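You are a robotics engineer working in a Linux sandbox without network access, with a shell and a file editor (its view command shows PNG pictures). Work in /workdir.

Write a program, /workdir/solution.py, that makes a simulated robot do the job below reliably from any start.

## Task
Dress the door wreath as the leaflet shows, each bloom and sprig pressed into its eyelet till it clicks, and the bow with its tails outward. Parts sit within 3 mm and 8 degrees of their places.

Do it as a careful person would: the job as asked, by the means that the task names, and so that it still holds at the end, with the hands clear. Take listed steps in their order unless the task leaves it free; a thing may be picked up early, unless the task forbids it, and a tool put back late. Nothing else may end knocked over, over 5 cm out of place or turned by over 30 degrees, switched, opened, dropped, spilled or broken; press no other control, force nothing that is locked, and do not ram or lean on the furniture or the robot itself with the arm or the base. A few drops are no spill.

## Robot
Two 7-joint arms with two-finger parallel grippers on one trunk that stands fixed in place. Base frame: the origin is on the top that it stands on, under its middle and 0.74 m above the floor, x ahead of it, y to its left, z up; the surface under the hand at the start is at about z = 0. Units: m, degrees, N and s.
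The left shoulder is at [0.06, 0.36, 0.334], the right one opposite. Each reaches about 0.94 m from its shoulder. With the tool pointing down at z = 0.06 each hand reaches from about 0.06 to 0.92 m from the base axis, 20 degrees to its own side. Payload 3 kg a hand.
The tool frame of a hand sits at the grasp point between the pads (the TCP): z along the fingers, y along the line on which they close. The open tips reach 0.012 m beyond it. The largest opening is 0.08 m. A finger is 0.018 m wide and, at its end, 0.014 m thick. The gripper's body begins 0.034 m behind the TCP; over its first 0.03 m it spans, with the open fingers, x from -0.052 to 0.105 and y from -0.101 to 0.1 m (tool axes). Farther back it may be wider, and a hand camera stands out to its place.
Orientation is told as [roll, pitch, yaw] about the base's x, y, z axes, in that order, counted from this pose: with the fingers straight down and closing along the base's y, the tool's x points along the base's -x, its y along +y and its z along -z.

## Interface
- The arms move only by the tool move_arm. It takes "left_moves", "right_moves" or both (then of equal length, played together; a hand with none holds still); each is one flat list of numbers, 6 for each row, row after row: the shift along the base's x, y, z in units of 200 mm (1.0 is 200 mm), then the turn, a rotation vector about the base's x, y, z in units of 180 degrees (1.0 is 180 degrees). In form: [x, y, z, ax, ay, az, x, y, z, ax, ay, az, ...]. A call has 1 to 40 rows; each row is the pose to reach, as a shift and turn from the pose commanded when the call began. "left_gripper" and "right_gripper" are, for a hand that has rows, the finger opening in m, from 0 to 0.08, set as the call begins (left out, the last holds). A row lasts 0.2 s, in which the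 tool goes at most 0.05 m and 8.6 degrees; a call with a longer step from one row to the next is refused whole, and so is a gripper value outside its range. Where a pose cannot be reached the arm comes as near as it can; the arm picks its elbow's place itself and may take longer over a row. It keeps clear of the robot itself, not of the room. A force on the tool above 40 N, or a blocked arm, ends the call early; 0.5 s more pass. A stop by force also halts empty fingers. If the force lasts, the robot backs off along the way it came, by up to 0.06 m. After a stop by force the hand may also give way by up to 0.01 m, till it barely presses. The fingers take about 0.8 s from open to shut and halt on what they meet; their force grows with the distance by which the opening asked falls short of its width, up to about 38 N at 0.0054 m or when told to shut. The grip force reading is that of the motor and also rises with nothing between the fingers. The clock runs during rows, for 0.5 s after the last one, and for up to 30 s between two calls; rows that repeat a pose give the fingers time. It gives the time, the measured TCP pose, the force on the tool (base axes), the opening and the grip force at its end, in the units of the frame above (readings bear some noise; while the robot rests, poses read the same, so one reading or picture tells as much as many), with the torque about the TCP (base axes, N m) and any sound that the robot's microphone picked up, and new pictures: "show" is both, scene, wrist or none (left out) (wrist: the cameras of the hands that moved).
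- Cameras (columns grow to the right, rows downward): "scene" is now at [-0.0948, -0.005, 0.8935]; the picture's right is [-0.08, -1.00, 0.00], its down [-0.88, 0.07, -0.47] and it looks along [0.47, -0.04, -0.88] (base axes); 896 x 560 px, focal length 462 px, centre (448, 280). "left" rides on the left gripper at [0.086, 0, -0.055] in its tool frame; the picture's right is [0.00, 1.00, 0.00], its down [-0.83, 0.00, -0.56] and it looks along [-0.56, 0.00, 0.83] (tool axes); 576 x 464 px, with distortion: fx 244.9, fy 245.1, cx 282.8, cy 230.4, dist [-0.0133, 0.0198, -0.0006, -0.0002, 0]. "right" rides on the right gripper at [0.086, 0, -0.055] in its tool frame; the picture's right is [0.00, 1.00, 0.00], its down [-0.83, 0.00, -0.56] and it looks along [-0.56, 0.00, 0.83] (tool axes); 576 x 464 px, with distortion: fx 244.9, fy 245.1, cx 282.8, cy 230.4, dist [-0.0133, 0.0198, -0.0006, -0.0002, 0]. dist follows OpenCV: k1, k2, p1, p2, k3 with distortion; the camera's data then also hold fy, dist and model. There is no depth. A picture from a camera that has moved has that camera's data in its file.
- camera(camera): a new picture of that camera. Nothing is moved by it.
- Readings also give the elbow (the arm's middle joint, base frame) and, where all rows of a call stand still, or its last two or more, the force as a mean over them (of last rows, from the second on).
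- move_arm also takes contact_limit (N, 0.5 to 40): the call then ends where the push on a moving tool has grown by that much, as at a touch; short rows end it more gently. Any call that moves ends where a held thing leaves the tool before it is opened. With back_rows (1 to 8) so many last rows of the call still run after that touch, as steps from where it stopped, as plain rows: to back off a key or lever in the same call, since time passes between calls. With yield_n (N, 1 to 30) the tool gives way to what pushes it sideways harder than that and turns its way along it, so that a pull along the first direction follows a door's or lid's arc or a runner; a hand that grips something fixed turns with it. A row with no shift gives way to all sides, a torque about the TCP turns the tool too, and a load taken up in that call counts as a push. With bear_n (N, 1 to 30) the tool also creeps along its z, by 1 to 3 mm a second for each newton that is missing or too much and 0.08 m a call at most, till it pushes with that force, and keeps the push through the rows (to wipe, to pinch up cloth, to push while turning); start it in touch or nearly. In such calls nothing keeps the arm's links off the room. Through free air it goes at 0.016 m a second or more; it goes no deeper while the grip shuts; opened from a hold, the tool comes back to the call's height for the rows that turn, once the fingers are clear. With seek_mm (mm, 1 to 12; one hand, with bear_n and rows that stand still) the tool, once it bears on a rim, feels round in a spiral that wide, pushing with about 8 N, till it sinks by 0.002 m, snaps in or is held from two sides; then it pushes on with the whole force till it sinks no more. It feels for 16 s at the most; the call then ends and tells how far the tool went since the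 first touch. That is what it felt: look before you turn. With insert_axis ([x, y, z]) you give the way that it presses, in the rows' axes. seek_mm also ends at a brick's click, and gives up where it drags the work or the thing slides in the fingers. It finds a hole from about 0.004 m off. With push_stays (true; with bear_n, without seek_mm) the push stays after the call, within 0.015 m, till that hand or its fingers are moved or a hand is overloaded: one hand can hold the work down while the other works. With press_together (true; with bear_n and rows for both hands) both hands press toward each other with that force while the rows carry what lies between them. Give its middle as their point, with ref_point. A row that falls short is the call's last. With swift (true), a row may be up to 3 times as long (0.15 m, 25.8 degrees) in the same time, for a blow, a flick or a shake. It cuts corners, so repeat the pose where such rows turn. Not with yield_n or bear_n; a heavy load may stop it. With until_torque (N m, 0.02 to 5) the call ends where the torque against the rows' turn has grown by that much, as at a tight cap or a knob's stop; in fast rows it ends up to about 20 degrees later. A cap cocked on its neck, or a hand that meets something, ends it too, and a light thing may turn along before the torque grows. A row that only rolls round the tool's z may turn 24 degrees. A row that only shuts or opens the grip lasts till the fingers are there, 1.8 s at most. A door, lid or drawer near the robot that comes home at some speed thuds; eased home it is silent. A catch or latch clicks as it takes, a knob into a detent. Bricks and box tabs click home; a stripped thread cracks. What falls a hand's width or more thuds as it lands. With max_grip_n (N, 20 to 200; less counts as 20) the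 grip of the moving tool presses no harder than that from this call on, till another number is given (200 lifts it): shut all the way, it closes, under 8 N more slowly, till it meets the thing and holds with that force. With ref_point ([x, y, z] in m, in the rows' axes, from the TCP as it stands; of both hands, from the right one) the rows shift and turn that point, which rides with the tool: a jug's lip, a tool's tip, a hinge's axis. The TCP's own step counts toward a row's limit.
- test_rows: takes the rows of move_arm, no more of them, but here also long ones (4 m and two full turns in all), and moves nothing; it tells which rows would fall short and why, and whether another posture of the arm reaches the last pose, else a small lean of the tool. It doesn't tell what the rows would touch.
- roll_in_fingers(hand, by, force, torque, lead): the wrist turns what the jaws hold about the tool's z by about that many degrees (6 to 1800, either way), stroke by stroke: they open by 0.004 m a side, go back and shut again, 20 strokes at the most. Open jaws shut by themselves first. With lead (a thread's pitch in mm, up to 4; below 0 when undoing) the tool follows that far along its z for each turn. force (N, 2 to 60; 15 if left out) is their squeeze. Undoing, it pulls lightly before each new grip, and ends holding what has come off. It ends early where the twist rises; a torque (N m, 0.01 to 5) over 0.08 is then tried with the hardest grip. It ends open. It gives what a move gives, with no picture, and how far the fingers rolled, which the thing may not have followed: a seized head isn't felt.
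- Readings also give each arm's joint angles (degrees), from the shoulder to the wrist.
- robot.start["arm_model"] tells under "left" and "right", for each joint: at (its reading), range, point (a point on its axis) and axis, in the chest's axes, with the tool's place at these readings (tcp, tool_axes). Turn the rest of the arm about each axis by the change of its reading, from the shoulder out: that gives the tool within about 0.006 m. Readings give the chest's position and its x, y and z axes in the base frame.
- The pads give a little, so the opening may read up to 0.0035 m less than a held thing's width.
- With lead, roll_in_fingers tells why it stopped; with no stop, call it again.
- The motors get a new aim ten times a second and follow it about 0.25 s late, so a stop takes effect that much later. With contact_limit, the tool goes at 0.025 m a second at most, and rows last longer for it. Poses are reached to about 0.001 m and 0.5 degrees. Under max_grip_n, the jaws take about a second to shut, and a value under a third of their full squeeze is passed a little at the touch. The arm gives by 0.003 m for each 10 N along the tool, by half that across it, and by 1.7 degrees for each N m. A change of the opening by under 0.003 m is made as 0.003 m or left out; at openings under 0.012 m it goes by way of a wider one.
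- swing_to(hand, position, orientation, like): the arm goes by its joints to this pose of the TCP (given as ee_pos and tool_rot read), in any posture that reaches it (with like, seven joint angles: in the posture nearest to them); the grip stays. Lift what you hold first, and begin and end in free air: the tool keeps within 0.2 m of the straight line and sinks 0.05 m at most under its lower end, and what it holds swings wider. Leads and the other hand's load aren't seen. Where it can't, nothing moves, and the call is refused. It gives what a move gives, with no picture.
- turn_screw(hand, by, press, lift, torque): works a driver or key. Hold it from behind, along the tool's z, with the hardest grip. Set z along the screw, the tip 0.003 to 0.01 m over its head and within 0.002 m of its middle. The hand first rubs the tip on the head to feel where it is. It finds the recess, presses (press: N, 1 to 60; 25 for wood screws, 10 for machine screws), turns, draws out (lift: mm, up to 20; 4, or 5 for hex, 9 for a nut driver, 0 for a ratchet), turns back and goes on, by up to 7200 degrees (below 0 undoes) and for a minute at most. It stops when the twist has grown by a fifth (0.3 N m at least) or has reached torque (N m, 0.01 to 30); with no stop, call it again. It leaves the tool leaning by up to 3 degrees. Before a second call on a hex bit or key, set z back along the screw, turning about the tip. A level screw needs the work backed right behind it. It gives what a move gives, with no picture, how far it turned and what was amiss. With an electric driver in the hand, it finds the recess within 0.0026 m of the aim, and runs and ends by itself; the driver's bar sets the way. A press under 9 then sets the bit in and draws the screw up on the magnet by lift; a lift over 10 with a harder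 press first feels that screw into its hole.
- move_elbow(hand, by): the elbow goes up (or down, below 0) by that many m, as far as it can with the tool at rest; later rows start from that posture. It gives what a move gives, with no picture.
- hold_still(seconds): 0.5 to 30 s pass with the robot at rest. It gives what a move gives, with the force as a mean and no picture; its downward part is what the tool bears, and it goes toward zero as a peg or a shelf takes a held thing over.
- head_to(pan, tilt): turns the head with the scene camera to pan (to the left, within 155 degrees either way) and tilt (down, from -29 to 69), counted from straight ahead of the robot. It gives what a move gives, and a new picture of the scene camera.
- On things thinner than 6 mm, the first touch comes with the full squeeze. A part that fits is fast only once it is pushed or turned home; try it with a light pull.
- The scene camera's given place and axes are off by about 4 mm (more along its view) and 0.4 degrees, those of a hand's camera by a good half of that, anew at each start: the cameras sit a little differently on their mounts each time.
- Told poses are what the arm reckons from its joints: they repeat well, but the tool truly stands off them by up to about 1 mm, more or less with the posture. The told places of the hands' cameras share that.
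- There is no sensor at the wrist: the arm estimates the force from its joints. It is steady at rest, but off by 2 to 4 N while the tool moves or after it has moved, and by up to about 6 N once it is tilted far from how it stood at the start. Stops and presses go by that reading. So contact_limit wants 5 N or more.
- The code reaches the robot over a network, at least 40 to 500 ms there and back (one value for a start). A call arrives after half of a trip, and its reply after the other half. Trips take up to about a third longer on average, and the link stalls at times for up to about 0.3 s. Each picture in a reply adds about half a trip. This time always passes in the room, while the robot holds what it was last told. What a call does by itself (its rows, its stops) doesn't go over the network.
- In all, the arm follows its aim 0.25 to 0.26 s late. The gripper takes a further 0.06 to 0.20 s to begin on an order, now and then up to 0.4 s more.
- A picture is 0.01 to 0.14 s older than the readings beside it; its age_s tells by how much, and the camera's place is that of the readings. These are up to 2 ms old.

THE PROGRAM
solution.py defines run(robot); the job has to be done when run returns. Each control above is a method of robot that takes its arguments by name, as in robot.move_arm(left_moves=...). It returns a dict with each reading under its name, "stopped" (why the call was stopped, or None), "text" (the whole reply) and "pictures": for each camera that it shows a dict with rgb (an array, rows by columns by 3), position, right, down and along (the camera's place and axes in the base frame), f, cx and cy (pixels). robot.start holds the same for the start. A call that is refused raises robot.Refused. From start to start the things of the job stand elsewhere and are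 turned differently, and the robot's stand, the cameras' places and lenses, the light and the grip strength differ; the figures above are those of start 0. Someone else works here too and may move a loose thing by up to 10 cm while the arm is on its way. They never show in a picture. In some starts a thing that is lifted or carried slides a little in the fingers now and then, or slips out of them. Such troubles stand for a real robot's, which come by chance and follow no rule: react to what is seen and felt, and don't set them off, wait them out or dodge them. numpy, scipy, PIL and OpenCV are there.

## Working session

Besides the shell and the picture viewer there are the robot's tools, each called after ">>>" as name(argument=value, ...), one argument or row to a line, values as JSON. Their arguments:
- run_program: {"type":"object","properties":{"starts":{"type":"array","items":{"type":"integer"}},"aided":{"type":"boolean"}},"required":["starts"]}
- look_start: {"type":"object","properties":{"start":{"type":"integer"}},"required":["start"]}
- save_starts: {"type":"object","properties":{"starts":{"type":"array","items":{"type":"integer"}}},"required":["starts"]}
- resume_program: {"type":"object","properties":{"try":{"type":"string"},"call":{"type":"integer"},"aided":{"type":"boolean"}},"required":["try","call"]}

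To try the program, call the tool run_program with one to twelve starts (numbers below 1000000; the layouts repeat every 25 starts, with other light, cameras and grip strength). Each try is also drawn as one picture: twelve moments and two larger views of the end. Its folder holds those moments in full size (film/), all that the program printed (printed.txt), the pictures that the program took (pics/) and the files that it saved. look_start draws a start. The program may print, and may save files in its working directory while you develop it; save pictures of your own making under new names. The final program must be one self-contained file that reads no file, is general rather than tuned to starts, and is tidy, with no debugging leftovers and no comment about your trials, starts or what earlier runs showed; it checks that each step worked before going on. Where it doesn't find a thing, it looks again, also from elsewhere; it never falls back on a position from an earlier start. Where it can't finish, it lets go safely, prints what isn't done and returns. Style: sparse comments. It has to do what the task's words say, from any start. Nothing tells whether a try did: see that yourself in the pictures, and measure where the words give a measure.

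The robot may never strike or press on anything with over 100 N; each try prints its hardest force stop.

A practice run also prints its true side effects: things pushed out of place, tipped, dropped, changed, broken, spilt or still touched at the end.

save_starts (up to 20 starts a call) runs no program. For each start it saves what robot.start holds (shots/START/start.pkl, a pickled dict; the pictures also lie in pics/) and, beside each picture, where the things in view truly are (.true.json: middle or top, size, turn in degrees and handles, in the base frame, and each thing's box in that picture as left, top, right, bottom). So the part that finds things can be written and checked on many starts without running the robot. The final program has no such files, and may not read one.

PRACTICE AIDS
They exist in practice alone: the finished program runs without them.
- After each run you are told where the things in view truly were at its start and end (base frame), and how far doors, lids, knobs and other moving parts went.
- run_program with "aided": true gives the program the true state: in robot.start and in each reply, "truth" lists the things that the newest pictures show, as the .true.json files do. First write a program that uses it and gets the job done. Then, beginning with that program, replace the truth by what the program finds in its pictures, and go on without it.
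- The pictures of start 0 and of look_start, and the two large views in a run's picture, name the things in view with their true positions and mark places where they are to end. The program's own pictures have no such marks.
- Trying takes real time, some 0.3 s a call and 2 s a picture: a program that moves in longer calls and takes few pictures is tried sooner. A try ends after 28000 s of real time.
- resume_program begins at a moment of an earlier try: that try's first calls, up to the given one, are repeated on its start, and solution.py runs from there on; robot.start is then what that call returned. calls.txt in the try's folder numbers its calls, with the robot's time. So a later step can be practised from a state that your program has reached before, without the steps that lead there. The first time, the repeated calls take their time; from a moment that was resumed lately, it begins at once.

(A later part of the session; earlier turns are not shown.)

>>> run_program(
  starts=[0,2,3,4,5,6,9,11,13,18,19,21],
  aided=true,
)

```text
start 0: the program ran to its end; ended at 934 s after 485 calls; force stops 0; side effects: none; picture: runs/026_start0/film.png
truly, at the start (base frame, m): wreath ring middle [0.337, 0.011, 0.01], turned -91.0 degrees; leaf sprig middle [0.342, 0.468, 0.018], turned -111.0 degrees; wreath rose middle [0.259, -0.181, 0.027], turned -90.0 degrees; pompom flower middle [0.33, -0.325, 0.025], turned -90.0 degrees; wreath rose middle [0.259, 0.227, 0.027], turned -90.0 degrees; leaf sprig middle [0.403, 0.299, 0.025], turned -90.0 degrees; wreath rose middle [0.33, -0.253, 0.027], turned -90.0 degrees; pompom flower middle [0.259, 0.299, 0.025], turned -90.0 degrees; wreath rose middle [0.403, 0.371, 0.027], turned -90.0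 degrees; leaf sprig middle [0.264, -0.423, 0.018], turned -143.0 degrees; wreath rose middle [0.161, 0.269, 0.021], turned 74.0 degrees; pompom flower middle [0.331, 0.227, 0.025], turned -90.0 degrees; wreath rose middle [0.186, -0.301, 0.021], turned 152.0 degrees; leaf sprig middle [0.402, -0.254, 0.025], turned -90.0 degrees; wreath rose middle [0.331, 0.299, 0.027], turned -90.0 degrees; pompom flower middle [0.176, -0.225, 0.019], turned 13.0 degrees
truly, at the end (base frame, m): wreath ring middle [0.337, 0.012, 0.01], turned -90.0 degrees; leaf sprig middle [0.223, -0.051, 0.027], turned -36.0 degrees; wreath rose middle [0.255, -0.077, 0.029], turned 7.0 degrees; pompom flower middle [0.433, 0.072, 0.027], turned -125.0 degrees; wreath rose middle [0.329, 0.126, 0.029], turned 179.0 degrees; leaf sprig middle [0.37, 0.126, 0.027], turned -142.0 degrees; wreath rose middle [0.328, -0.102, 0.029], turned -58.0 degrees; pompom flower middle [0.287, 0.127, 0.027], turned -62.0 degrees; wreath rose middle [0.439, -0.008, 0.029], turned 172.0 degrees; leaf sprig middle [0.37, -0.103, 0.027], turned -7.0 degrees; wreath rose middle [0.44, 0.031, 0.029], turned 47.0 degrees; pompom flower middle [0.433, -0.049, 0.027], turned -159.0 degrees; wreath rose middle [0.401, -0.075, 0.029], turned 156.0 degrees; leaf sprig middle [0.223, 0.075, 0.027], turned -79.0 degrees; wreath rose middle [0.401, 0.098, 0.029], turned -46.0 degrees; pompom flower middle [0.287, -0.103, 0.027], turned -92.0 degrees

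start 2: the program ran to its end; ended at 699 s after 394 calls; force stops 0; side effects: none; picture: runs/026_start2/film.png
truly, at the start (base frame, m): wreath ring middle [0.295, -0.179, 0.01], turned -90.0 degrees; leaf sprig middle [0.331, 0.159, 0.025], turned -89.0 degrees; wreath rose middle [0.263, -0.387, 0.027], turned -90.0 degrees; pompom flower middle [0.334, -0.532, 0.025], turned -90.0 degrees; wreath rose middle [0.26, 0.014, 0.027], turned -89.0 degrees; leaf sprig middle [0.404, 0.087, 0.025], turned -89.0 degrees; wreath rose middle [0.335, -0.46, 0.027], turned -90.0 degrees; pompom flower middle [0.15, 0.073, 0.019], turned -135.0 degrees; wreath rose middle [0.403, 0.159, 0.027], turned -89.0 degrees; leaf sprig middle [0.335, -0.388, 0.025], turned -90.0 degrees; wreath rose middle [0.184, 0.151, 0.021], turned -82.0 degrees; pompom flower middle [0.332, 0.015, 0.025], turned -89.0 degrees; wreath rose middle [0.262, -0.531, 0.027], turned -90.0 degrees; leaf sprig middle [0.407, -0.46, 0.025], turned -90.0 degrees; wreath rose middle [0.332, 0.087, 0.027], turned -89.0 degrees; wreath rose middle [0.407, -0.388, 0.027], turned -90.0 degrees
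truly, at the end (base frame, m): wreath ring middle [0.288, -0.183, 0.01], turned -89.0 degrees; leaf sprig middle [0.32, -0.068, 0.027], turned -64.0 degrees; wreath rose middle [0.206, -0.095, 0.029], turned -96.0 degrees; pompom flower middle [0.385, -0.242, 0.027], turned 14.0 degrees; wreath rose middle [0.281, -0.297, 0.029], turned -8.0 degrees; leaf sprig middle [0.174, -0.121, 0.027], turned 133.0 degrees; wreath rose middle [0.279, -0.069, 0.029], turned -23.0 degrees; pompom flower middle [0.384, -0.121, 0.027], turned -73.0 degrees; wreath rose middle [0.208, -0.272, 0.029], turned 12.0 degrees; leaf sprig middle [0.322, -0.297, 0.027], turned 150.0 degrees; wreath rose middle [0.391, -0.202, 0.029], turned -118.0 degrees; pompom flower middle [0.239, -0.298, 0.027], turned 46.0 degrees; wreath rose middle [0.352, -0.096, 0.029], turned -146.0 degrees; leaf sprig middle [0.175, -0.247, 0.027], turned 68.0 degrees; wreath rose middle [0.353, -0.269, 0.029], turned -18.0 degrees; pompom flower middle [0.237, -0.068, 0.027], turned -176.0 degrees

start 3: the program ran to its end; ended at 681 s after 390 calls; force stops 0; side effects: none; picture: runs/026_start3/film.png
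truly, at the start (base frame, m): wreath ring middle [0.34, -0.082, 0.01], turned -95.0 degrees; leaf sprig middle [0.329, 0.272, 0.025], turned -90.0 degrees; wreath rose middle [0.262, -0.285, 0.027], turned -92.0 degrees; pompom flower middle [0.328, -0.432, 0.025], turned -92.0 degrees; wreath rose middle [0.257, 0.128, 0.027], turned -90.0 degrees; leaf sprig middle [0.401, 0.2, 0.025], turned -90.0 degrees; wreath rose middle [0.331, -0.36, 0.027], turned -92.0 degrees; pompom flower middle [0.105, 0.223, 0.019], turned 51.0 degrees; wreath rose middle [0.401, 0.272, 0.027], turned -90.0 degrees; leaf sprig middle [0.334, -0.288, 0.025], turned -92.0 degrees; wreath rose middle [0.257, 0.272, 0.027], turned -90.0 degrees; pompom flower middle [0.329, 0.128, 0.025], turned -90.0 degrees; leaf sprig middle [0.403, -0.363, 0.025], turned -92.0 degrees; wreath rose middle [0.329, 0.2, 0.027], turned -90.0 degrees; pompom flower middle [0.259, -0.357, 0.025], turned -92.0 degrees; wreath rose middle [0.406, -0.291, 0.027], turned -92.0 degrees
truly, at the end (base frame, m): wreath ring middle [0.341, -0.084, 0.01], turned -95.0 degrees; leaf sprig middle [0.234, -0.011, 0.027], turned -51.0 degrees; wreath rose middle [0.446, -0.074, 0.029], turned 4.0 degrees; pompom flower middle [0.443, -0.033, 0.027], turned -81.0 degrees; wreath rose middle [0.397, -0.177, 0.029], turned -8.0 degrees; leaf sprig middle [0.364, -0.201, 0.027], turned -49.0 degrees; wreath rose middle [0.322, -0.196, 0.029], turned 20.0 degrees; pompom flower middle [0.303, 0.035, 0.027], turned 148.0 degrees; wreath rose middle [0.442, -0.113, 0.029], turned -58.0 degrees; leaf sprig middle [0.222, -0.136, 0.027], turned -8.0 degrees; wreath rose middle [0.269, 0.012, 0.029], turned -166.0 degrees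; pompom flower middle [0.432, -0.153, 0.027], turned -80.0 degrees; wreath rose middle [0.414, -0.003, 0.029], turned 36.0 degrees; leaf sprig middle [0.385, 0.027, 0.027], turned 21.0 degrees; wreath rose middle [0.344, 0.03, 0.029], turned -106.0 degrees; pompom flower middle [0.281, -0.194, 0.027], turned -172.0 degrees

start 4: the program ran to its end; ended at 811 s after 459 calls; force stops 0; side effects: none; picture: runs/026_start4/film.png
truly, at the start (base frame, m): wreath ring middle [0.31, 0.03, 0.01], turned 88.0 degrees; leaf sprig middle [0.329, 0.372, 0.025], turned -90.0 degrees; wreath rose middle [0.264, -0.175, 0.027], turned -92.0 degrees; pompom flower middle [0.332, -0.321, 0.025], turned -92.0 degrees; wreath rose middle [0.257, 0.228, 0.027], turned -90.0 degrees; leaf sprig middle [0.401, 0.3, 0.025], turned -90.0 degrees; wreath rose middle [0.334, -0.249, 0.027], turned -92.0 degrees; pompom flower middle [0.199, 0.304, 0.014], turned 100.0 degrees; wreath rose middle [0.401, 0.372, 0.027], turned -90.0 degrees; leaf sprig middle [0.336, -0.177, 0.025], turned -92.0 degrees; wreath rose middle [0.257, 0.372, 0.027], turned -90.0 degrees; pompom flower middle [0.329, 0.228, 0.025], turned -90.0 degrees; wreath rose middle [0.184, -0.278, 0.021], turned 26.0 degrees; leaf sprig middle [0.406, -0.251, 0.025], turned -92.0 degrees; wreath rose middle [0.329, 0.3, 0.027], turned -90.0 degrees; pompom flower middle [0.193, -0.202, 0.019], turned -123.0 degrees
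truly, at the end (base frame, m): wreath ring middle [0.31, 0.031, 0.01], turned 88.0 degrees; leaf sprig middle [0.28, 0.146, 0.027], turned -148.0 degrees; wreath rose middle [0.208, 0.053, 0.029], turned -158.0 degrees; pompom flower middle [0.356, -0.086, 0.027], turned -91.0 degrees; wreath rose middle [0.243, -0.054, 0.029], turned -121.0 degrees; leaf sprig middle [0.273, -0.082, 0.027], turned -118.0 degrees; wreath rose middle [0.248, 0.12, 0.029], turned -26.0 degrees; pompom flower middle [0.215, 0.094, 0.027], turned -155.0 degrees; wreath rose middle [0.394, 0.117, 0.029], turned -43.0 degrees; leaf sprig middle [0.426, 0.09, 0.027], turned 179.0 degrees; wreath rose middle [0.207, 0.014, 0.029], turned -42.0 degrees; pompom flower middle [0.212, -0.027, 0.027], turned -74.0 degrees; wreath rose middle [0.315, -0.083, 0.029], turned -3.0 degrees; leaf sprig middle [0.422, -0.036, 0.027], turned -60.0 degrees; wreath rose middle [0.322, 0.144, 0.029], turned -129.0 degrees; pompom flower middle [0.363, 0.144, 0.027], turned -144.0 degrees

start 5: the program ran to its end; ended at 1287 s after 617 calls; force stops 0; side effects: none; picture: runs/026_start5/film.png
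truly, at the start (base frame, m): wreath ring middle [0.309, -0.23, 0.01], turned -92.0 degrees; leaf sprig middle [0.279, 0.127, 0.025], turned -88.0 degrees; pompom flower middle [0.282, -0.585, 0.025], turned -89.0 degrees; wreath rose middle [0.212, -0.019, 0.027], turned -88.0 degrees; leaf sprig middle [0.416, -0.055, 0.013], turned 158.0 degrees; wreath rose middle [0.28, -0.513, 0.027], turned -89.0 degrees; pompom flower middle [0.061, 0.07, 0.019], turned -105.0 degrees; wreath rose middle [0.351, 0.13, 0.027], turned -88.0 degrees; leaf sprig middle [0.344, -0.637, 0.013], turned 174.0 degrees; wreath rose middle [0.207, 0.125, 0.027], turned -88.0 degrees; pompom flower middle [0.284, -0.017, 0.025], turned -88.0 degrees; leaf sprig middle [0.352, -0.512, 0.025], turned -89.0 degrees; wreath rose middle [0.282, 0.055, 0.027], turned -88.0 degrees; wreath rose middle [0.35, -0.44, 0.027], turned -89.0 degrees; wreath bow middle [0.416, 0.06, 0.021], turned -88.0 degrees; door wreath leaflet middle [0.586, -0.174, 0.133], turned -91.0 degrees
truly, at the end (base frame, m): wreath ring middle [0.313, -0.235, 0.01], turned -93.0 degrees; leaf sprig middle [0.196, -0.293, 0.027], turned -66.0 degrees; wreath rose middle [0.415, -0.259, 0.029], turned 139.0 degrees; pompom flower middle [0.268, -0.118, 0.027], turned 64.0 degrees; wreath rose middle [0.373, -0.325, 0.029], turned -133.0 degrees; leaf sprig middle [0.341, -0.351, 0.027], turned -176.0 degrees; wreath rose middle [0.309, -0.121, 0.029], turned 36.0 degrees; pompom flower middle [0.412, -0.179, 0.027], turned -23.0 degrees; wreath rose middle [0.235, -0.143, 0.029], turned -157.0 degrees; leaf sprig middle [0.351, -0.123, 0.027], turned -176.0 degrees; wreath rose middle [0.416, -0.22, 0.029],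 turned -152.0 degrees; pompom flower middle [0.258, -0.348, 0.027], turned 116.0 degrees; wreath rose middle [0.381, -0.151, 0.029], turned -31.0 degrees; leaf sprig middle [0.202, -0.167, 0.027], turned 118.0 degrees; wreath rose middle [0.299, -0.349, 0.029], turned -74.0 degrees; pompom flower middle [0.406, -0.3, 0.027], turned 15.0 degrees
Setback: the ring is not where it was
Setback: the bow does not go in

start 6: the program ran to its end; ended at 815 s after 411 calls; force stops 0; side effects: none; picture: runs/026_start6/film.png
truly, at the start (base frame, m): wreath ring middle [0.356, -0.176, 0.01], turned -97.0 degrees; leaf sprig middle [0.329, 0.172, 0.025], turned -90.0 degrees; wreath rose middle [0.271, -0.381, 0.027], turned -93.0 degrees; pompom flower middle [0.336, -0.528, 0.025], turned -93.0 degrees; wreath rose middle [0.257, 0.028, 0.027], turned -90.0 degrees; leaf sprig middle [0.401, 0.1, 0.025], turned -90.0 degrees; wreath rose middle [0.339, -0.457, 0.027], turned -93.0 degrees; pompom flower middle [0.089, 0.059, 0.019], turned -118.0 degrees; wreath rose middle [0.401, 0.172, 0.027], turned -90.0 degrees; leaf sprig middle [0.343, -0.385, 0.025], turned -93.0 degrees; wreath rose middle [0.208, 0.169, 0.021], turned -179.0 degrees; pompom flower middle [0.329, 0.028, 0.025], turned -90.0 degrees; leaf sprig middle [0.411, -0.46, 0.025], turned -93.0 degrees; wreath rose middle [0.329, 0.1, 0.027], turned -90.0 degrees; wreath rose middle [0.415, -0.388, 0.027], turned -93.0 degrees; wreath bow middle [0.519, 0.162, 0.02], turned -116.0 degrees
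truly, at the end (base frame, m): wreath ring middle [0.359, -0.18, 0.01], turned -98.0 degrees; leaf sprig middle [0.376, -0.298, 0.027], turned -162.0 degrees; wreath rose middle [0.458, -0.214, 0.029], turned 0.0 degrees; pompom flower middle [0.326, -0.059, 0.027], turned -41.0 degrees; wreath rose middle [0.335, -0.292, 0.029], turned -140.0 degrees; leaf sprig middle [0.255, -0.102, 0.027], turned -150.0 degrees; wreath rose middle [0.367, -0.066, 0.029], turned -1.0 degrees; pompom flower middle [0.446, -0.254, 0.027], turned -63.0 degrees; wreath rose middle [0.266, -0.256, 0.029], turned 178.0 degrees; leaf sprig middle [0.408, -0.071, 0.027], turned -127.0 degrees; wreath rose middle [0.291, -0.081, 0.029], turned -169.0 degrees; pompom flower middle [0.294, -0.287, 0.027], turned -144.0 degrees; wreath rose middle [0.435, -0.103, 0.029], turned 55.0 degrees; leaf sprig middle [0.237, -0.226, 0.027], turned 177.0 degrees; wreath rose middle [0.41, -0.275, 0.029], turned -148.0 degrees; pompom flower middle [0.463, -0.133, 0.027], turned 85.0 degrees

start 9: the program ran to its end; ended at 798 s after 437 calls; force stops 0; side effects: none; picture: runs/026_start9/film.png
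truly, at the start (base frame, m): wreath ring middle [0.35, 0.011, 0.01], turned -90.0 degrees; leaf sprig middle [0.348, 0.412, 0.013], turned -14.0 degrees; wreath rose middle [0.257, -0.178, 0.027], turned -90.0 degrees; pompom flower middle [0.329, -0.322, 0.025], turned -90.0 degrees; wreath rose middle [0.254, 0.227, 0.027], turned -93.0 degrees; leaf sprig middle [0.401, 0.291, 0.025], turned -93.0 degrees; wreath rose middle [0.329, -0.25, 0.027], turned -90.0 degrees; pompom flower middle [0.18, 0.331, 0.014], turned -109.0 degrees; wreath rose middle [0.404, 0.363, 0.027], turned -93.0 degrees; leaf sprig middle [0.329, -0.178, 0.025], turned -90.0 degrees; wreath rose middle [0.261, 0.37, 0.027], turned -93.0 degrees; pompom flower middle [0.325, 0.223, 0.025], turned -93.0 degrees; wreath rose middle [0.257, -0.322, 0.027], turned -90.0 degrees; leaf sprig middle [0.401, -0.25, 0.025], turned -90.0 degrees; wreath rose middle [0.329, 0.295, 0.027], turned -93.0 degrees; pompom flower middle [0.183, -0.23, 0.019], turned 140.0 degrees
truly, at the end (base frame, m): wreath ring middle [0.355, 0.017, 0.01], turned -89.0 degrees; leaf sprig middle [0.389, -0.097, 0.027], turned -66.0 degrees; wreath rose middle [0.458, 0.037, 0.029], turned 164.0 degrees; pompom flower middle [0.451, 0.078, 0.027], turned -125.0 degrees; wreath rose middle [0.348, -0.097, 0.029], turned -72.0 degrees; leaf sprig middle [0.387, 0.131, 0.027], turned -172.0 degrees; wreath rose middle [0.419, 0.104, 0.029], turned -164.0 degrees; pompom flower middle [0.304, 0.131, 0.027], turned -96.0 degrees; wreath rose middle [0.275, -0.073, 0.029], turned -3.0 degrees; leaf sprig middle [0.242, -0.047, 0.027], turned -141.0 degrees; wreath rose middle [0.458, -0.002, 0.029], turned 162.0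 degrees; pompom flower middle [0.452, -0.043, 0.027], turned -47.0 degrees; wreath rose middle [0.42, -0.07, 0.029], turned -65.0 degrees; leaf sprig middle [0.24, 0.078, 0.027], turned -4.0 degrees; wreath rose middle [0.346, 0.131, 0.029], turned -84.0 degrees; pompom flower middle [0.307, -0.099, 0.027], turned 63.0 degrees

start 11: the program ran to its end; ended at 924 s after 509 calls; force stops 0; side effects: none; picture: runs/026_start11/film.png
truly, at the start (base frame, m): wreath ring middle [0.326, -0.225, 0.01], turned -90.0 degrees; leaf sprig middle [0.279, 0.122, 0.025], turned -90.0 degrees; pompom flower middle [0.291, -0.58, 0.025], turned -88.0 degrees; wreath rose middle [0.207, -0.022, 0.027], turned -90.0 degrees; leaf sprig middle [0.215, 0.22, 0.018], turned -169.0 degrees; wreath rose middle [0.288, -0.508, 0.027], turned -88.0 degrees; pompom flower middle [0.089, 0.046, 0.019], turned 176.0 degrees; wreath rose middle [0.351, 0.122, 0.027], turned -90.0 degrees; leaf sprig middle [0.286, -0.436, 0.025], turned -88.0 degrees; wreath rose middle [0.089, 0.12, 0.021], turned -150.0 degrees; pompom flower middle [0.279, -0.022, 0.025], turned -90.0 degrees; leaf sprig middle [0.36, -0.506, 0.025], turned -88.0 degrees; wreath rose middle [0.279, 0.05, 0.027], turned -90.0 degrees; wreath rose middle [0.358, -0.434, 0.027], turned -88.0 degrees; wreath bow middle [0.481, 0.108, 0.024], turned -57.0 degrees; bloom and sprig board middle [0.324, -0.507, 0.009], turned -88.0 degrees
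truly, at the end (base frame, m): wreath ring middle [0.326, -0.226, 0.01], turned -90.0 degrees; leaf sprig middle [0.212, -0.289, 0.027], turned 28.0 degrees; wreath rose middle [0.429, -0.207, 0.029], turned 140.0 degrees; pompom flower middle [0.423, -0.287, 0.027], turned -161.0 degrees; wreath rose middle [0.39, -0.313, 0.029], turned -90.0 degrees; leaf sprig middle [0.359, -0.112, 0.027], turned -20.0 degrees; wreath rose middle [0.318, -0.112, 0.029], turned -2.0 degrees; pompom flower middle [0.276, -0.111, 0.027], turned -156.0 degrees; wreath rose middle [0.245, -0.315, 0.029], turned 15.0 degrees; leaf sprig middle [0.359, -0.34, 0.027], turned -170.0 degrees; wreath rose middle [0.429, -0.246, 0.029], turned 124.0 degrees; pompom flower middle [0.276, -0.341, 0.027], turned 51.0 degrees; wreath rose middle [0.39, -0.139, 0.029], turned 180.0 degrees; leaf sprig middle [0.212, -0.163, 0.027], turned 85.0 degrees; wreath rose middle [0.318, -0.34, 0.029], turned -96.0 degrees; pompom flower middle [0.422, -0.165, 0.027], turned 151.0 degrees

start 13: the program ran to its end; ended at 966 s after 484 calls; force stops 0; side effects: none; picture: runs/026_start13/film.png
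truly, at the start (base frame, m): wreath ring middle [0.355, 0.122, 0.01], turned -88.0 degrees; wreath rose middle [0.257, -0.078, 0.027], turned -90.0 degrees; pompom flower middle [0.329, -0.222, 0.025], turned -90.0 degrees; wreath rose middle [0.259, 0.333, 0.027], turned -91.0 degrees; leaf sprig middle [0.405, 0.402, 0.025], turned -91.0 degrees; wreath rose middle [0.329, -0.15, 0.027], turned -90.0 degrees; pompom flower middle [0.261, 0.405, 0.025], turned -91.0 degrees; wreath rose middle [0.407, 0.474, 0.027], turned -91.0 degrees; leaf sprig middle [0.329, -0.078, 0.025], turned -90.0 degrees; pompom flower middle [0.331, 0.331, 0.025], turned -91.0 degrees; wreath rose middle [0.167, -0.124, 0.021], turned 100.0 degrees; leaf sprig middle [0.401, -0.15, 0.025], turned -90.0 degrees; wreath rose middle [0.333, 0.403, 0.027], turned -91.0 degrees; pompom flower middle [0.181, -0.223, 0.019], turned 124.0 degrees; wreath rose middle [0.401, -0.078, 0.027], turned -90.0 degrees; wreath bow middle [0.467, 0.4, 0.021], turned -91.0 degrees
truly, at the end (base frame, m): wreath ring middle [0.353, 0.124, 0.01], turned -88.0 degrees; leaf sprig middle [0.242, 0.057, 0.027], turned 158.0 degrees; wreath rose middle [0.457, 0.108, 0.029], turned -177.0 degrees; pompom flower middle [0.3, 0.238, 0.027], turned -65.0 degrees; wreath rose middle [0.421, 0.04, 0.029], turned 146.0 degrees; leaf sprig middle [0.237, 0.183, 0.027], turned -77.0 degrees; wreath rose middle [0.415, 0.213, 0.029], turned -163.0 degrees; pompom flower middle [0.452, 0.067, 0.027], turned 164.0 degrees; wreath rose middle [0.275, 0.033, 0.029], turned -120.0 degrees; leaf sprig middle [0.391, 0.011, 0.027], turned -170.0 degrees; wreath rose middle [0.269, 0.21, 0.029], turned -73.0 degrees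; pompom flower middle [0.448, 0.188, 0.027], turned -1.0 degrees; wreath rose middle [0.349, 0.01, 0.029], turned -175.0 degrees; leaf sprig middle [0.383, 0.239, 0.027], turned -59.0 degrees; wreath rose middle [0.341, 0.238, 0.029], turned -135.0 degrees; pompom flower middle [0.308, 0.007, 0.027], turned 38.0 degrees
Setback: the bow is not in the fingers

start 18: the program ran to its end; ended at 1546 s after 772 calls; force stops 0; side effects: none; picture: runs/026_start18/film.png
truly, at the start (base frame, m): wreath ring middle [0.33, 0.027, 0.01], turned -85.0 degrees; leaf sprig middle [0.329, 0.372, 0.025], turned -90.0 degrees; wreath rose middle [0.257, -0.178, 0.027], turned -90.0 degrees; pompom flower middle [0.329, -0.322, 0.025], turned -90.0 degrees; wreath rose middle [0.257, 0.228, 0.027], turned -90.0 degrees; leaf sprig middle [0.401, 0.3, 0.025], turned -90.0 degrees; wreath rose middle [0.329, -0.25, 0.027], turned -90.0 degrees; pompom flower middle [0.257, 0.3, 0.025], turned -90.0 degrees; wreath rose middle [0.401, 0.372, 0.027], turned -90.0 degrees; leaf sprig middle [0.329, -0.178, 0.025], turned -90.0 degrees; wreath rose middle [0.175, 0.325, 0.021], turned -134.0 degrees; pompom flower middle [0.329, 0.228, 0.025], turned -90.0 degrees; wreath rose middle [0.167, -0.273, 0.021], turned -88.0 degrees; leaf sprig middle [0.404, -0.37, 0.013], turned 165.0 degrees; wreath rose middle [0.329, 0.3, 0.027], turned -90.0 degrees; pompom flower middle [0.19, -0.199, 0.019], turned 27.0 degrees
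truly, at the end (base frame, m): wreath ring middle [0.334, 0.029, 0.01], turned -86.0 degrees; leaf sprig middle [0.216, 0.084, 0.027], turned -93.0 degrees; wreath rose middle [0.26, -0.065, 0.029], turned -34.0 degrees; pompom flower middle [0.435, -0.024, 0.027], turned -139.0 degrees; wreath rose middle [0.392, 0.121, 0.029], turned -70.0 degrees; leaf sprig middle [0.225, -0.042, 0.027], turned -83.0 degrees; wreath rose middle [0.405, -0.053, 0.029], turned -55.0 degrees; pompom flower middle [0.293, -0.089, 0.027], turned -23.0 degrees; wreath rose middle [0.435, 0.057, 0.029], turned -161.0 degrees; leaf sprig middle [0.376, -0.082, 0.027], turned 170.0 degrees; wreath rose middle [0.438, 0.018, 0.029], turned -15.0 degrees; pompom flower middle [0.276, 0.141, 0.027], turned -81.0 degrees; wreath rose middle [0.335, -0.085, 0.029], turned -160.0 degrees; leaf sprig middle [0.359, 0.146, 0.027], turned -98.0 degrees; wreath rose middle [0.318, 0.142, 0.029], turned -3.0 degrees; pompom flower middle [0.426, 0.097, 0.027], turned 125.0 degrees
Setback: the right hand does not get down to the red rose
Setback: the right hand does not get down to the red rose
Setback: no room to set the red rose down
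Setback: the right hand does not get down to the red rose
Setback: the right arm refused its way
Setback: no room to set the red rose down
Setback: the right arm refused its way
Setback: the right arm refused its way
Setback: no room to set the red rose down

start 19: the program ran to its end; ended at 1031 s after 544 calls; force stops 0; side effects: none; picture: runs/026_start19/film.png
truly, at the start (base frame, m): wreath ring middle [0.362, 0.03, 0.01], turned -92.0 degrees; leaf sprig middle [0.299, 0.469, 0.018], turned -167.0 degrees; wreath rose middle [0.257, -0.178, 0.027], turned -90.0 degrees; pompom flower middle [0.329, -0.322, 0.025], turned -90.0 degrees; wreath rose middle [0.257, 0.228, 0.027], turned -90.0 degrees; leaf sprig middle [0.401, 0.3, 0.025], turned -90.0 degrees; wreath rose middle [0.329, -0.25, 0.027], turned -90.0 degrees; pompom flower middle [0.157, 0.252, 0.019], turned 9.0 degrees; wreath rose middle [0.401, 0.372, 0.027], turned -90.0 degrees; leaf sprig middle [0.329, -0.178, 0.025], turned -90.0 degrees; wreath rose middle [0.084, 0.189, 0.021], turned -128.0 degrees; pompom flower middle [0.329, 0.228, 0.025], turned -90.0 degrees; wreath rose middle [0.257, -0.322, 0.027], turned -90.0 degrees; leaf sprig middle [0.401, -0.25, 0.025], turned -90.0 degrees; wreath rose middle [0.329, 0.3, 0.027], turned -90.0 degrees; pompom flower middle [0.172, -0.277, 0.019], turned 172.0 degrees
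truly, at the end (base frame, m): wreath ring middle [0.366, 0.03, 0.01], turned -90.0 degrees; leaf sprig middle [0.4, -0.085, 0.027], turned -116.0 degrees; wreath rose middle [0.285, -0.059, 0.029], turned -60.0 degrees; pompom flower middle [0.462, 0.091, 0.027], turned -14.0 degrees; wreath rose middle [0.357, 0.144, 0.029], turned -96.0 degrees; leaf sprig middle [0.252, -0.034, 0.027], turned 153.0 degrees; wreath rose middle [0.431, -0.057, 0.029], turned -7.0 degrees; pompom flower middle [0.316, 0.145, 0.027], turned 101.0 degrees; wreath rose middle [0.469, 0.05, 0.029], turned -25.0 degrees; leaf sprig middle [0.399, 0.144, 0.027], turned -104.0 degrees; wreath rose middle [0.284, 0.118, 0.029], turned 109.0 degrees; pompom flower middle [0.463, -0.03, 0.027], turned -63.0 degrees; wreath rose middle [0.358, -0.084, 0.029], turned -99.0 degrees; leaf sprig middle [0.252, 0.092, 0.027], turned -108.0 degrees; wreath rose middle [0.43, 0.117, 0.029], turned 170.0 degrees; pompom flower middle [0.317, -0.086, 0.027], turned 108.0 degrees

start 21: the program ran to its end; ended at 942 s after 535 calls; force stops 0; side effects: none; picture: runs/026_start21/film.png
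truly, at the start (base frame, m): wreath ring middle [0.308, -0.226, 0.01], turned -89.0 degrees; leaf sprig middle [0.281, 0.155, 0.025], turned -158.0 degrees; wreath rose middle [0.213, -0.434, 0.027], turned -92.0 degrees; pompom flower middle [0.279, -0.581, 0.025], turned -92.0 degrees; wreath rose middle [0.207, -0.022, 0.027], turned -90.0 degrees; leaf sprig middle [0.476, 0.144, 0.013], turned -59.0 degrees; wreath rose middle [0.282, -0.509, 0.027], turned -92.0 degrees; pompom flower middle [0.109, 0.018, 0.019], turned -122.0 degrees; wreath rose middle [0.351, 0.122, 0.027], turned -90.0 degrees; leaf sprig middle [0.285, -0.437, 0.025], turned -92.0 degrees; wreath rose middle [0.207, 0.122, 0.027], turned -90.0 degrees; pompom flower middle [0.279, -0.022, 0.025], turned -90.0 degrees; wreath rose middle [0.207, -0.578, 0.027], turned -92.0 degrees; leaf sprig middle [0.354, -0.512, 0.025], turned -92.0 degrees; wreath rose middle [0.279, 0.05, 0.027], turned -90.0 degrees; wreath rose middle [0.357, -0.44, 0.027], turned -92.0 degrees
truly, at the end (base frame, m): wreath ring middle [0.307, -0.226, 0.01], turned -87.0 degrees; leaf sprig middle [0.335, -0.11, 0.027], turned 129.0 degrees; wreath rose middle [0.23, -0.318, 0.029], turned -148.0 degrees; pompom flower middle [0.406, -0.282, 0.027], turned -57.0 degrees; wreath rose middle [0.294, -0.112, 0.029], turned -114.0 degrees; leaf sprig middle [0.345, -0.339, 0.027], turned -42.0 degrees; wreath rose middle [0.375, -0.31, 0.029], turned -72.0 degrees; pompom flower middle [0.252, -0.113, 0.027], turned -110.0 degrees; wreath rose middle [0.409, -0.202, 0.029], turned 172.0 degrees; leaf sprig middle [0.196, -0.294, 0.027], turned -141.0 degrees; wreath rose middle [0.222, -0.141, 0.029], turned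 -70.0 degrees; pompom flower middle [0.262, -0.343, 0.027], turned 29.0 degrees; wreath rose middle [0.367, -0.136, 0.029], turned -117.0 degrees; leaf sprig middle [0.19, -0.168, 0.027], turned 23.0 degrees; wreath rose middle [0.304, -0.34, 0.029], turned 177.0 degrees; pompom flower middle [0.401, -0.161, 0.027], turned 4.0 degrees
```

```bash
cd /workdir && ./S 26 10 | cut -c1-140; grep -h FINAL runs/026_start*/dev.txt | cut -c1-9 | tr '\n' ' '; X="REFUSED\|check_ring" ./K 26 5 20 160 | cut -c1-120 | head -60
```

```text
== 026_start0 17 seated; seeks 1; downs 4; refused 0; END t 933.8 calls 485
== 026_start2 17 seated; seeks 2; downs 0; refused 6; END t 698.6 calls 394
== 026_start3 17 seated; seeks 0; downs 0; refused 1; END t 680.5 calls 390
== 026_start4 17 seated; seeks 3; downs 4; refused 3; END t 810.9 calls 459
== 026_start5 17 seated; seeks 1; downs 8; refused 7; END t 1286.4 calls 617
#45 t116 enter: Setback the ring is not where it was
#159 t373 fit_next: Setback the bow does not go in
== 026_start6 17 seated; seeks 0; downs 1; refused 4; END t 815.0 calls 411
== 026_start9 17 seated; seeks 4; downs 2; refused 2; END t 797.5 calls 437
== 026_start11 17 seated; seeks 1; downs 4; refused 5; END t 923.8 calls 509
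== 026_start13 17 seated; seeks 1; downs 3; refused 1; END t 965.6 calls 484
   #39 ! move_arm ['stopped in row 4 (left hand): the held thing left the tool; the commanded pose is now the measured one']
#43 t115 set_down: Setback the bow is not in the fingers
   #95 ! swing_to ['heard: thud']
== 026_start18 17 seated; seeks 2; downs 6; refused 17; END t 1546.1 calls 772
#200 t432 fit_next: Setback the right hand does not get down to the red rose
#312 t648 fit_next: Setback the right hand does not get down to the red rose
#337 t700 set_down: Setback no room to set the red rose down
#338 t703 set_down: Setback no room to set the red rose down
#366 t763 fit_next: Setback the right hand does not get down to the red rose
#410 t851 fit_next: Setback the right arm refused its way
#435 t903 set_down: Setback no room to set the red rose down
#436 t905 set_down: Setback no room to set the red rose down
#471 t971 fit_next: Setback the right arm refused its way
#516 t1063 fit_next: Setback the right arm refused its way
== 026_start19 17 seated; seeks 5; downs 5; refused 1; END t 1030.4 calls 544
== 026_start21 17 seated; seeks 2; downs 6; refused 6; END t 941.5 calls 535
FINAL 17  FINAL 17  FINAL 17  FINAL 17  FINAL 17  FINAL 17  FINAL 17  FINAL 17  FINAL 17  FINAL 17  FINAL 17  FINAL 17  #26 calibrate x [1.8 2.5 -3. 0.6 -3.1 3.3 -2.2 -3.3 -1.5 0.3 -1.5 -0.2 0.3 3.4 -3.5] px 0.26 n 81
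#30 measure bow tilt 0 /0 err [-0.2 -1.1 0.4] at [427 59 30] fits [0.94 0.93] pic 11
#30 plan_grip left lean 20 slant 20 cost 3.4
#36 measure bow tilt 0 /0 err [0.1 -0.6 0.3] at [428 59 30] fits [0.93 0.92 0.91] pic 12
#37 measure bow tilt 0 /0 err [0.1 -0.3 0.3] at [428 60 30] fits [0.91 0.91 0.93 0.91] pic 13
#42 feel tilt 0 /0 err [0.4 0. 0.2] turn 0.5 fit 0.95 w 70.1 pic 14
#45 feel tilt 0 /0 err [0.3 0. -0.4] turn 0.1 fit 0.94 w 70.1 pic 15
#45 enter: Setback the ring is not where it was
 go {6} ok True off [0.3 -0.2 1.9] F [-2. 1.4 4.2] 
#54 set_down at [300.3 -238.2 23.8] tilt 20
#64 survey ring [300.6 -229.7] 177.8 bow[300 -238] pin[136 -566] spr[342 -626] spr[412 -50] pom[134 -482] pom[62 72] n=1
#68 measure bow tilt 20 at [300 -238 23] fits [0.93 0.92] pic 23
#68 plan_grip left lean -10 slant 10 cost 1.2
#70 measure bow tilt 20 at [300 -238 23] fits [0.93 0.92 0.93] pic 24
#71 measure bow tilt 20 at [300 -238 23] fits [0.93 0.92 0.93 0.93] pic 25
#76 feel tilt 20 turn 0.6 fit 0.91 w 70.0 pic 26
 go {6} ok False off [0.1 0.1 2.1] F [-2.2 1.4 2. ] 
#83 set_down at [300.1 -237.9 24.1] tilt 20
#87 measure bow tilt 21 at [300 -238 24] fits [0.93 0.93] pic 29
#87 plan_grip left lean -10 slant 11 cost 1.2
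#89 measure bow tilt 21 at [300 -238 23] fits [0.93 0.93 0.93] pic 30
#90 measure bow tilt 21 at [300 -238 23] fits [0.93 0.93 0.93 0.93] pic 31
#95 feel tilt 21 turn 0.5 fit 0.91 w 70.0 pic 32
 go {6} ok False off [0.1 -0.1 1.8] F [-0.6 -1.6 1.7] 
#102 set_down at [300.1 -238.1 23.8] tilt 20
#106 measure bow tilt 20 at [300 -238 23] fits [0.93 0.92] pic 35
#106 plan_grip left lean -10 slant 10 cost 1.2
#108 measure bow tilt 20 at [300 -238 23] fits [0.93 0.92 0.93] pic 36
#109 measure bow tilt 20 at [300 -238 23] fits [0.93 0.92 0.93 0.93] pic 37
#114 feel tilt 20 turn 0.6 fit 0.91 w 70.0 pic 38
 go {6} ok False off [-0.3 -0.6 2.1] F [-0.9 0.1 1.3] 
#121 set_down at [299.7 -238.6 24.1] tilt 20
#125 measure bow tilt 21 at [299 -238 23] fits [0.93 0.94] pic 41
#125 plan_grip left lean -10 slant 11 cost 1.2
#127 measure bow tilt 20 at [299 -238 23] fits [0.93 0.94 0.93] pic 42
#128 measure bow tilt 20 at [299 -238 23] fits [0.93 0.94 0.93 0.93] pic 43
#133 feel tilt 20 turn 0.5 fit 0.91 w 70.0 pic 44
 go {6} ok True off [0.1 -0. 2.3] F [-1.3 2.3 4. ] 
#140 set_down at [300.1 -238. 24.3] tilt 20
#144 measure bow tilt 20 at [299 -238 23] fits [0.93 0.95] pic 47
#144 plan_grip left lean -10 slant 10 cost 1.2
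#146 measure bow tilt 20 at [299 -238 23] fits [0.93 0.94 0.93] pic 48
#147 measure bow tilt 20 at [299 -238 23] fits [0.93 0.94 0.93 0.93] pic 49
#152 feel tilt 20 turn 0.3 fit 0.91 w 70.0 pic 50
 go {6} ok False off [0.1 0.4 2.4] F [-0.7 2.1 2.2] 
#159 set_down at [300.1 -237.6 24.4] tilt 20
#159 fit_next: Setback the bow does not go in
```

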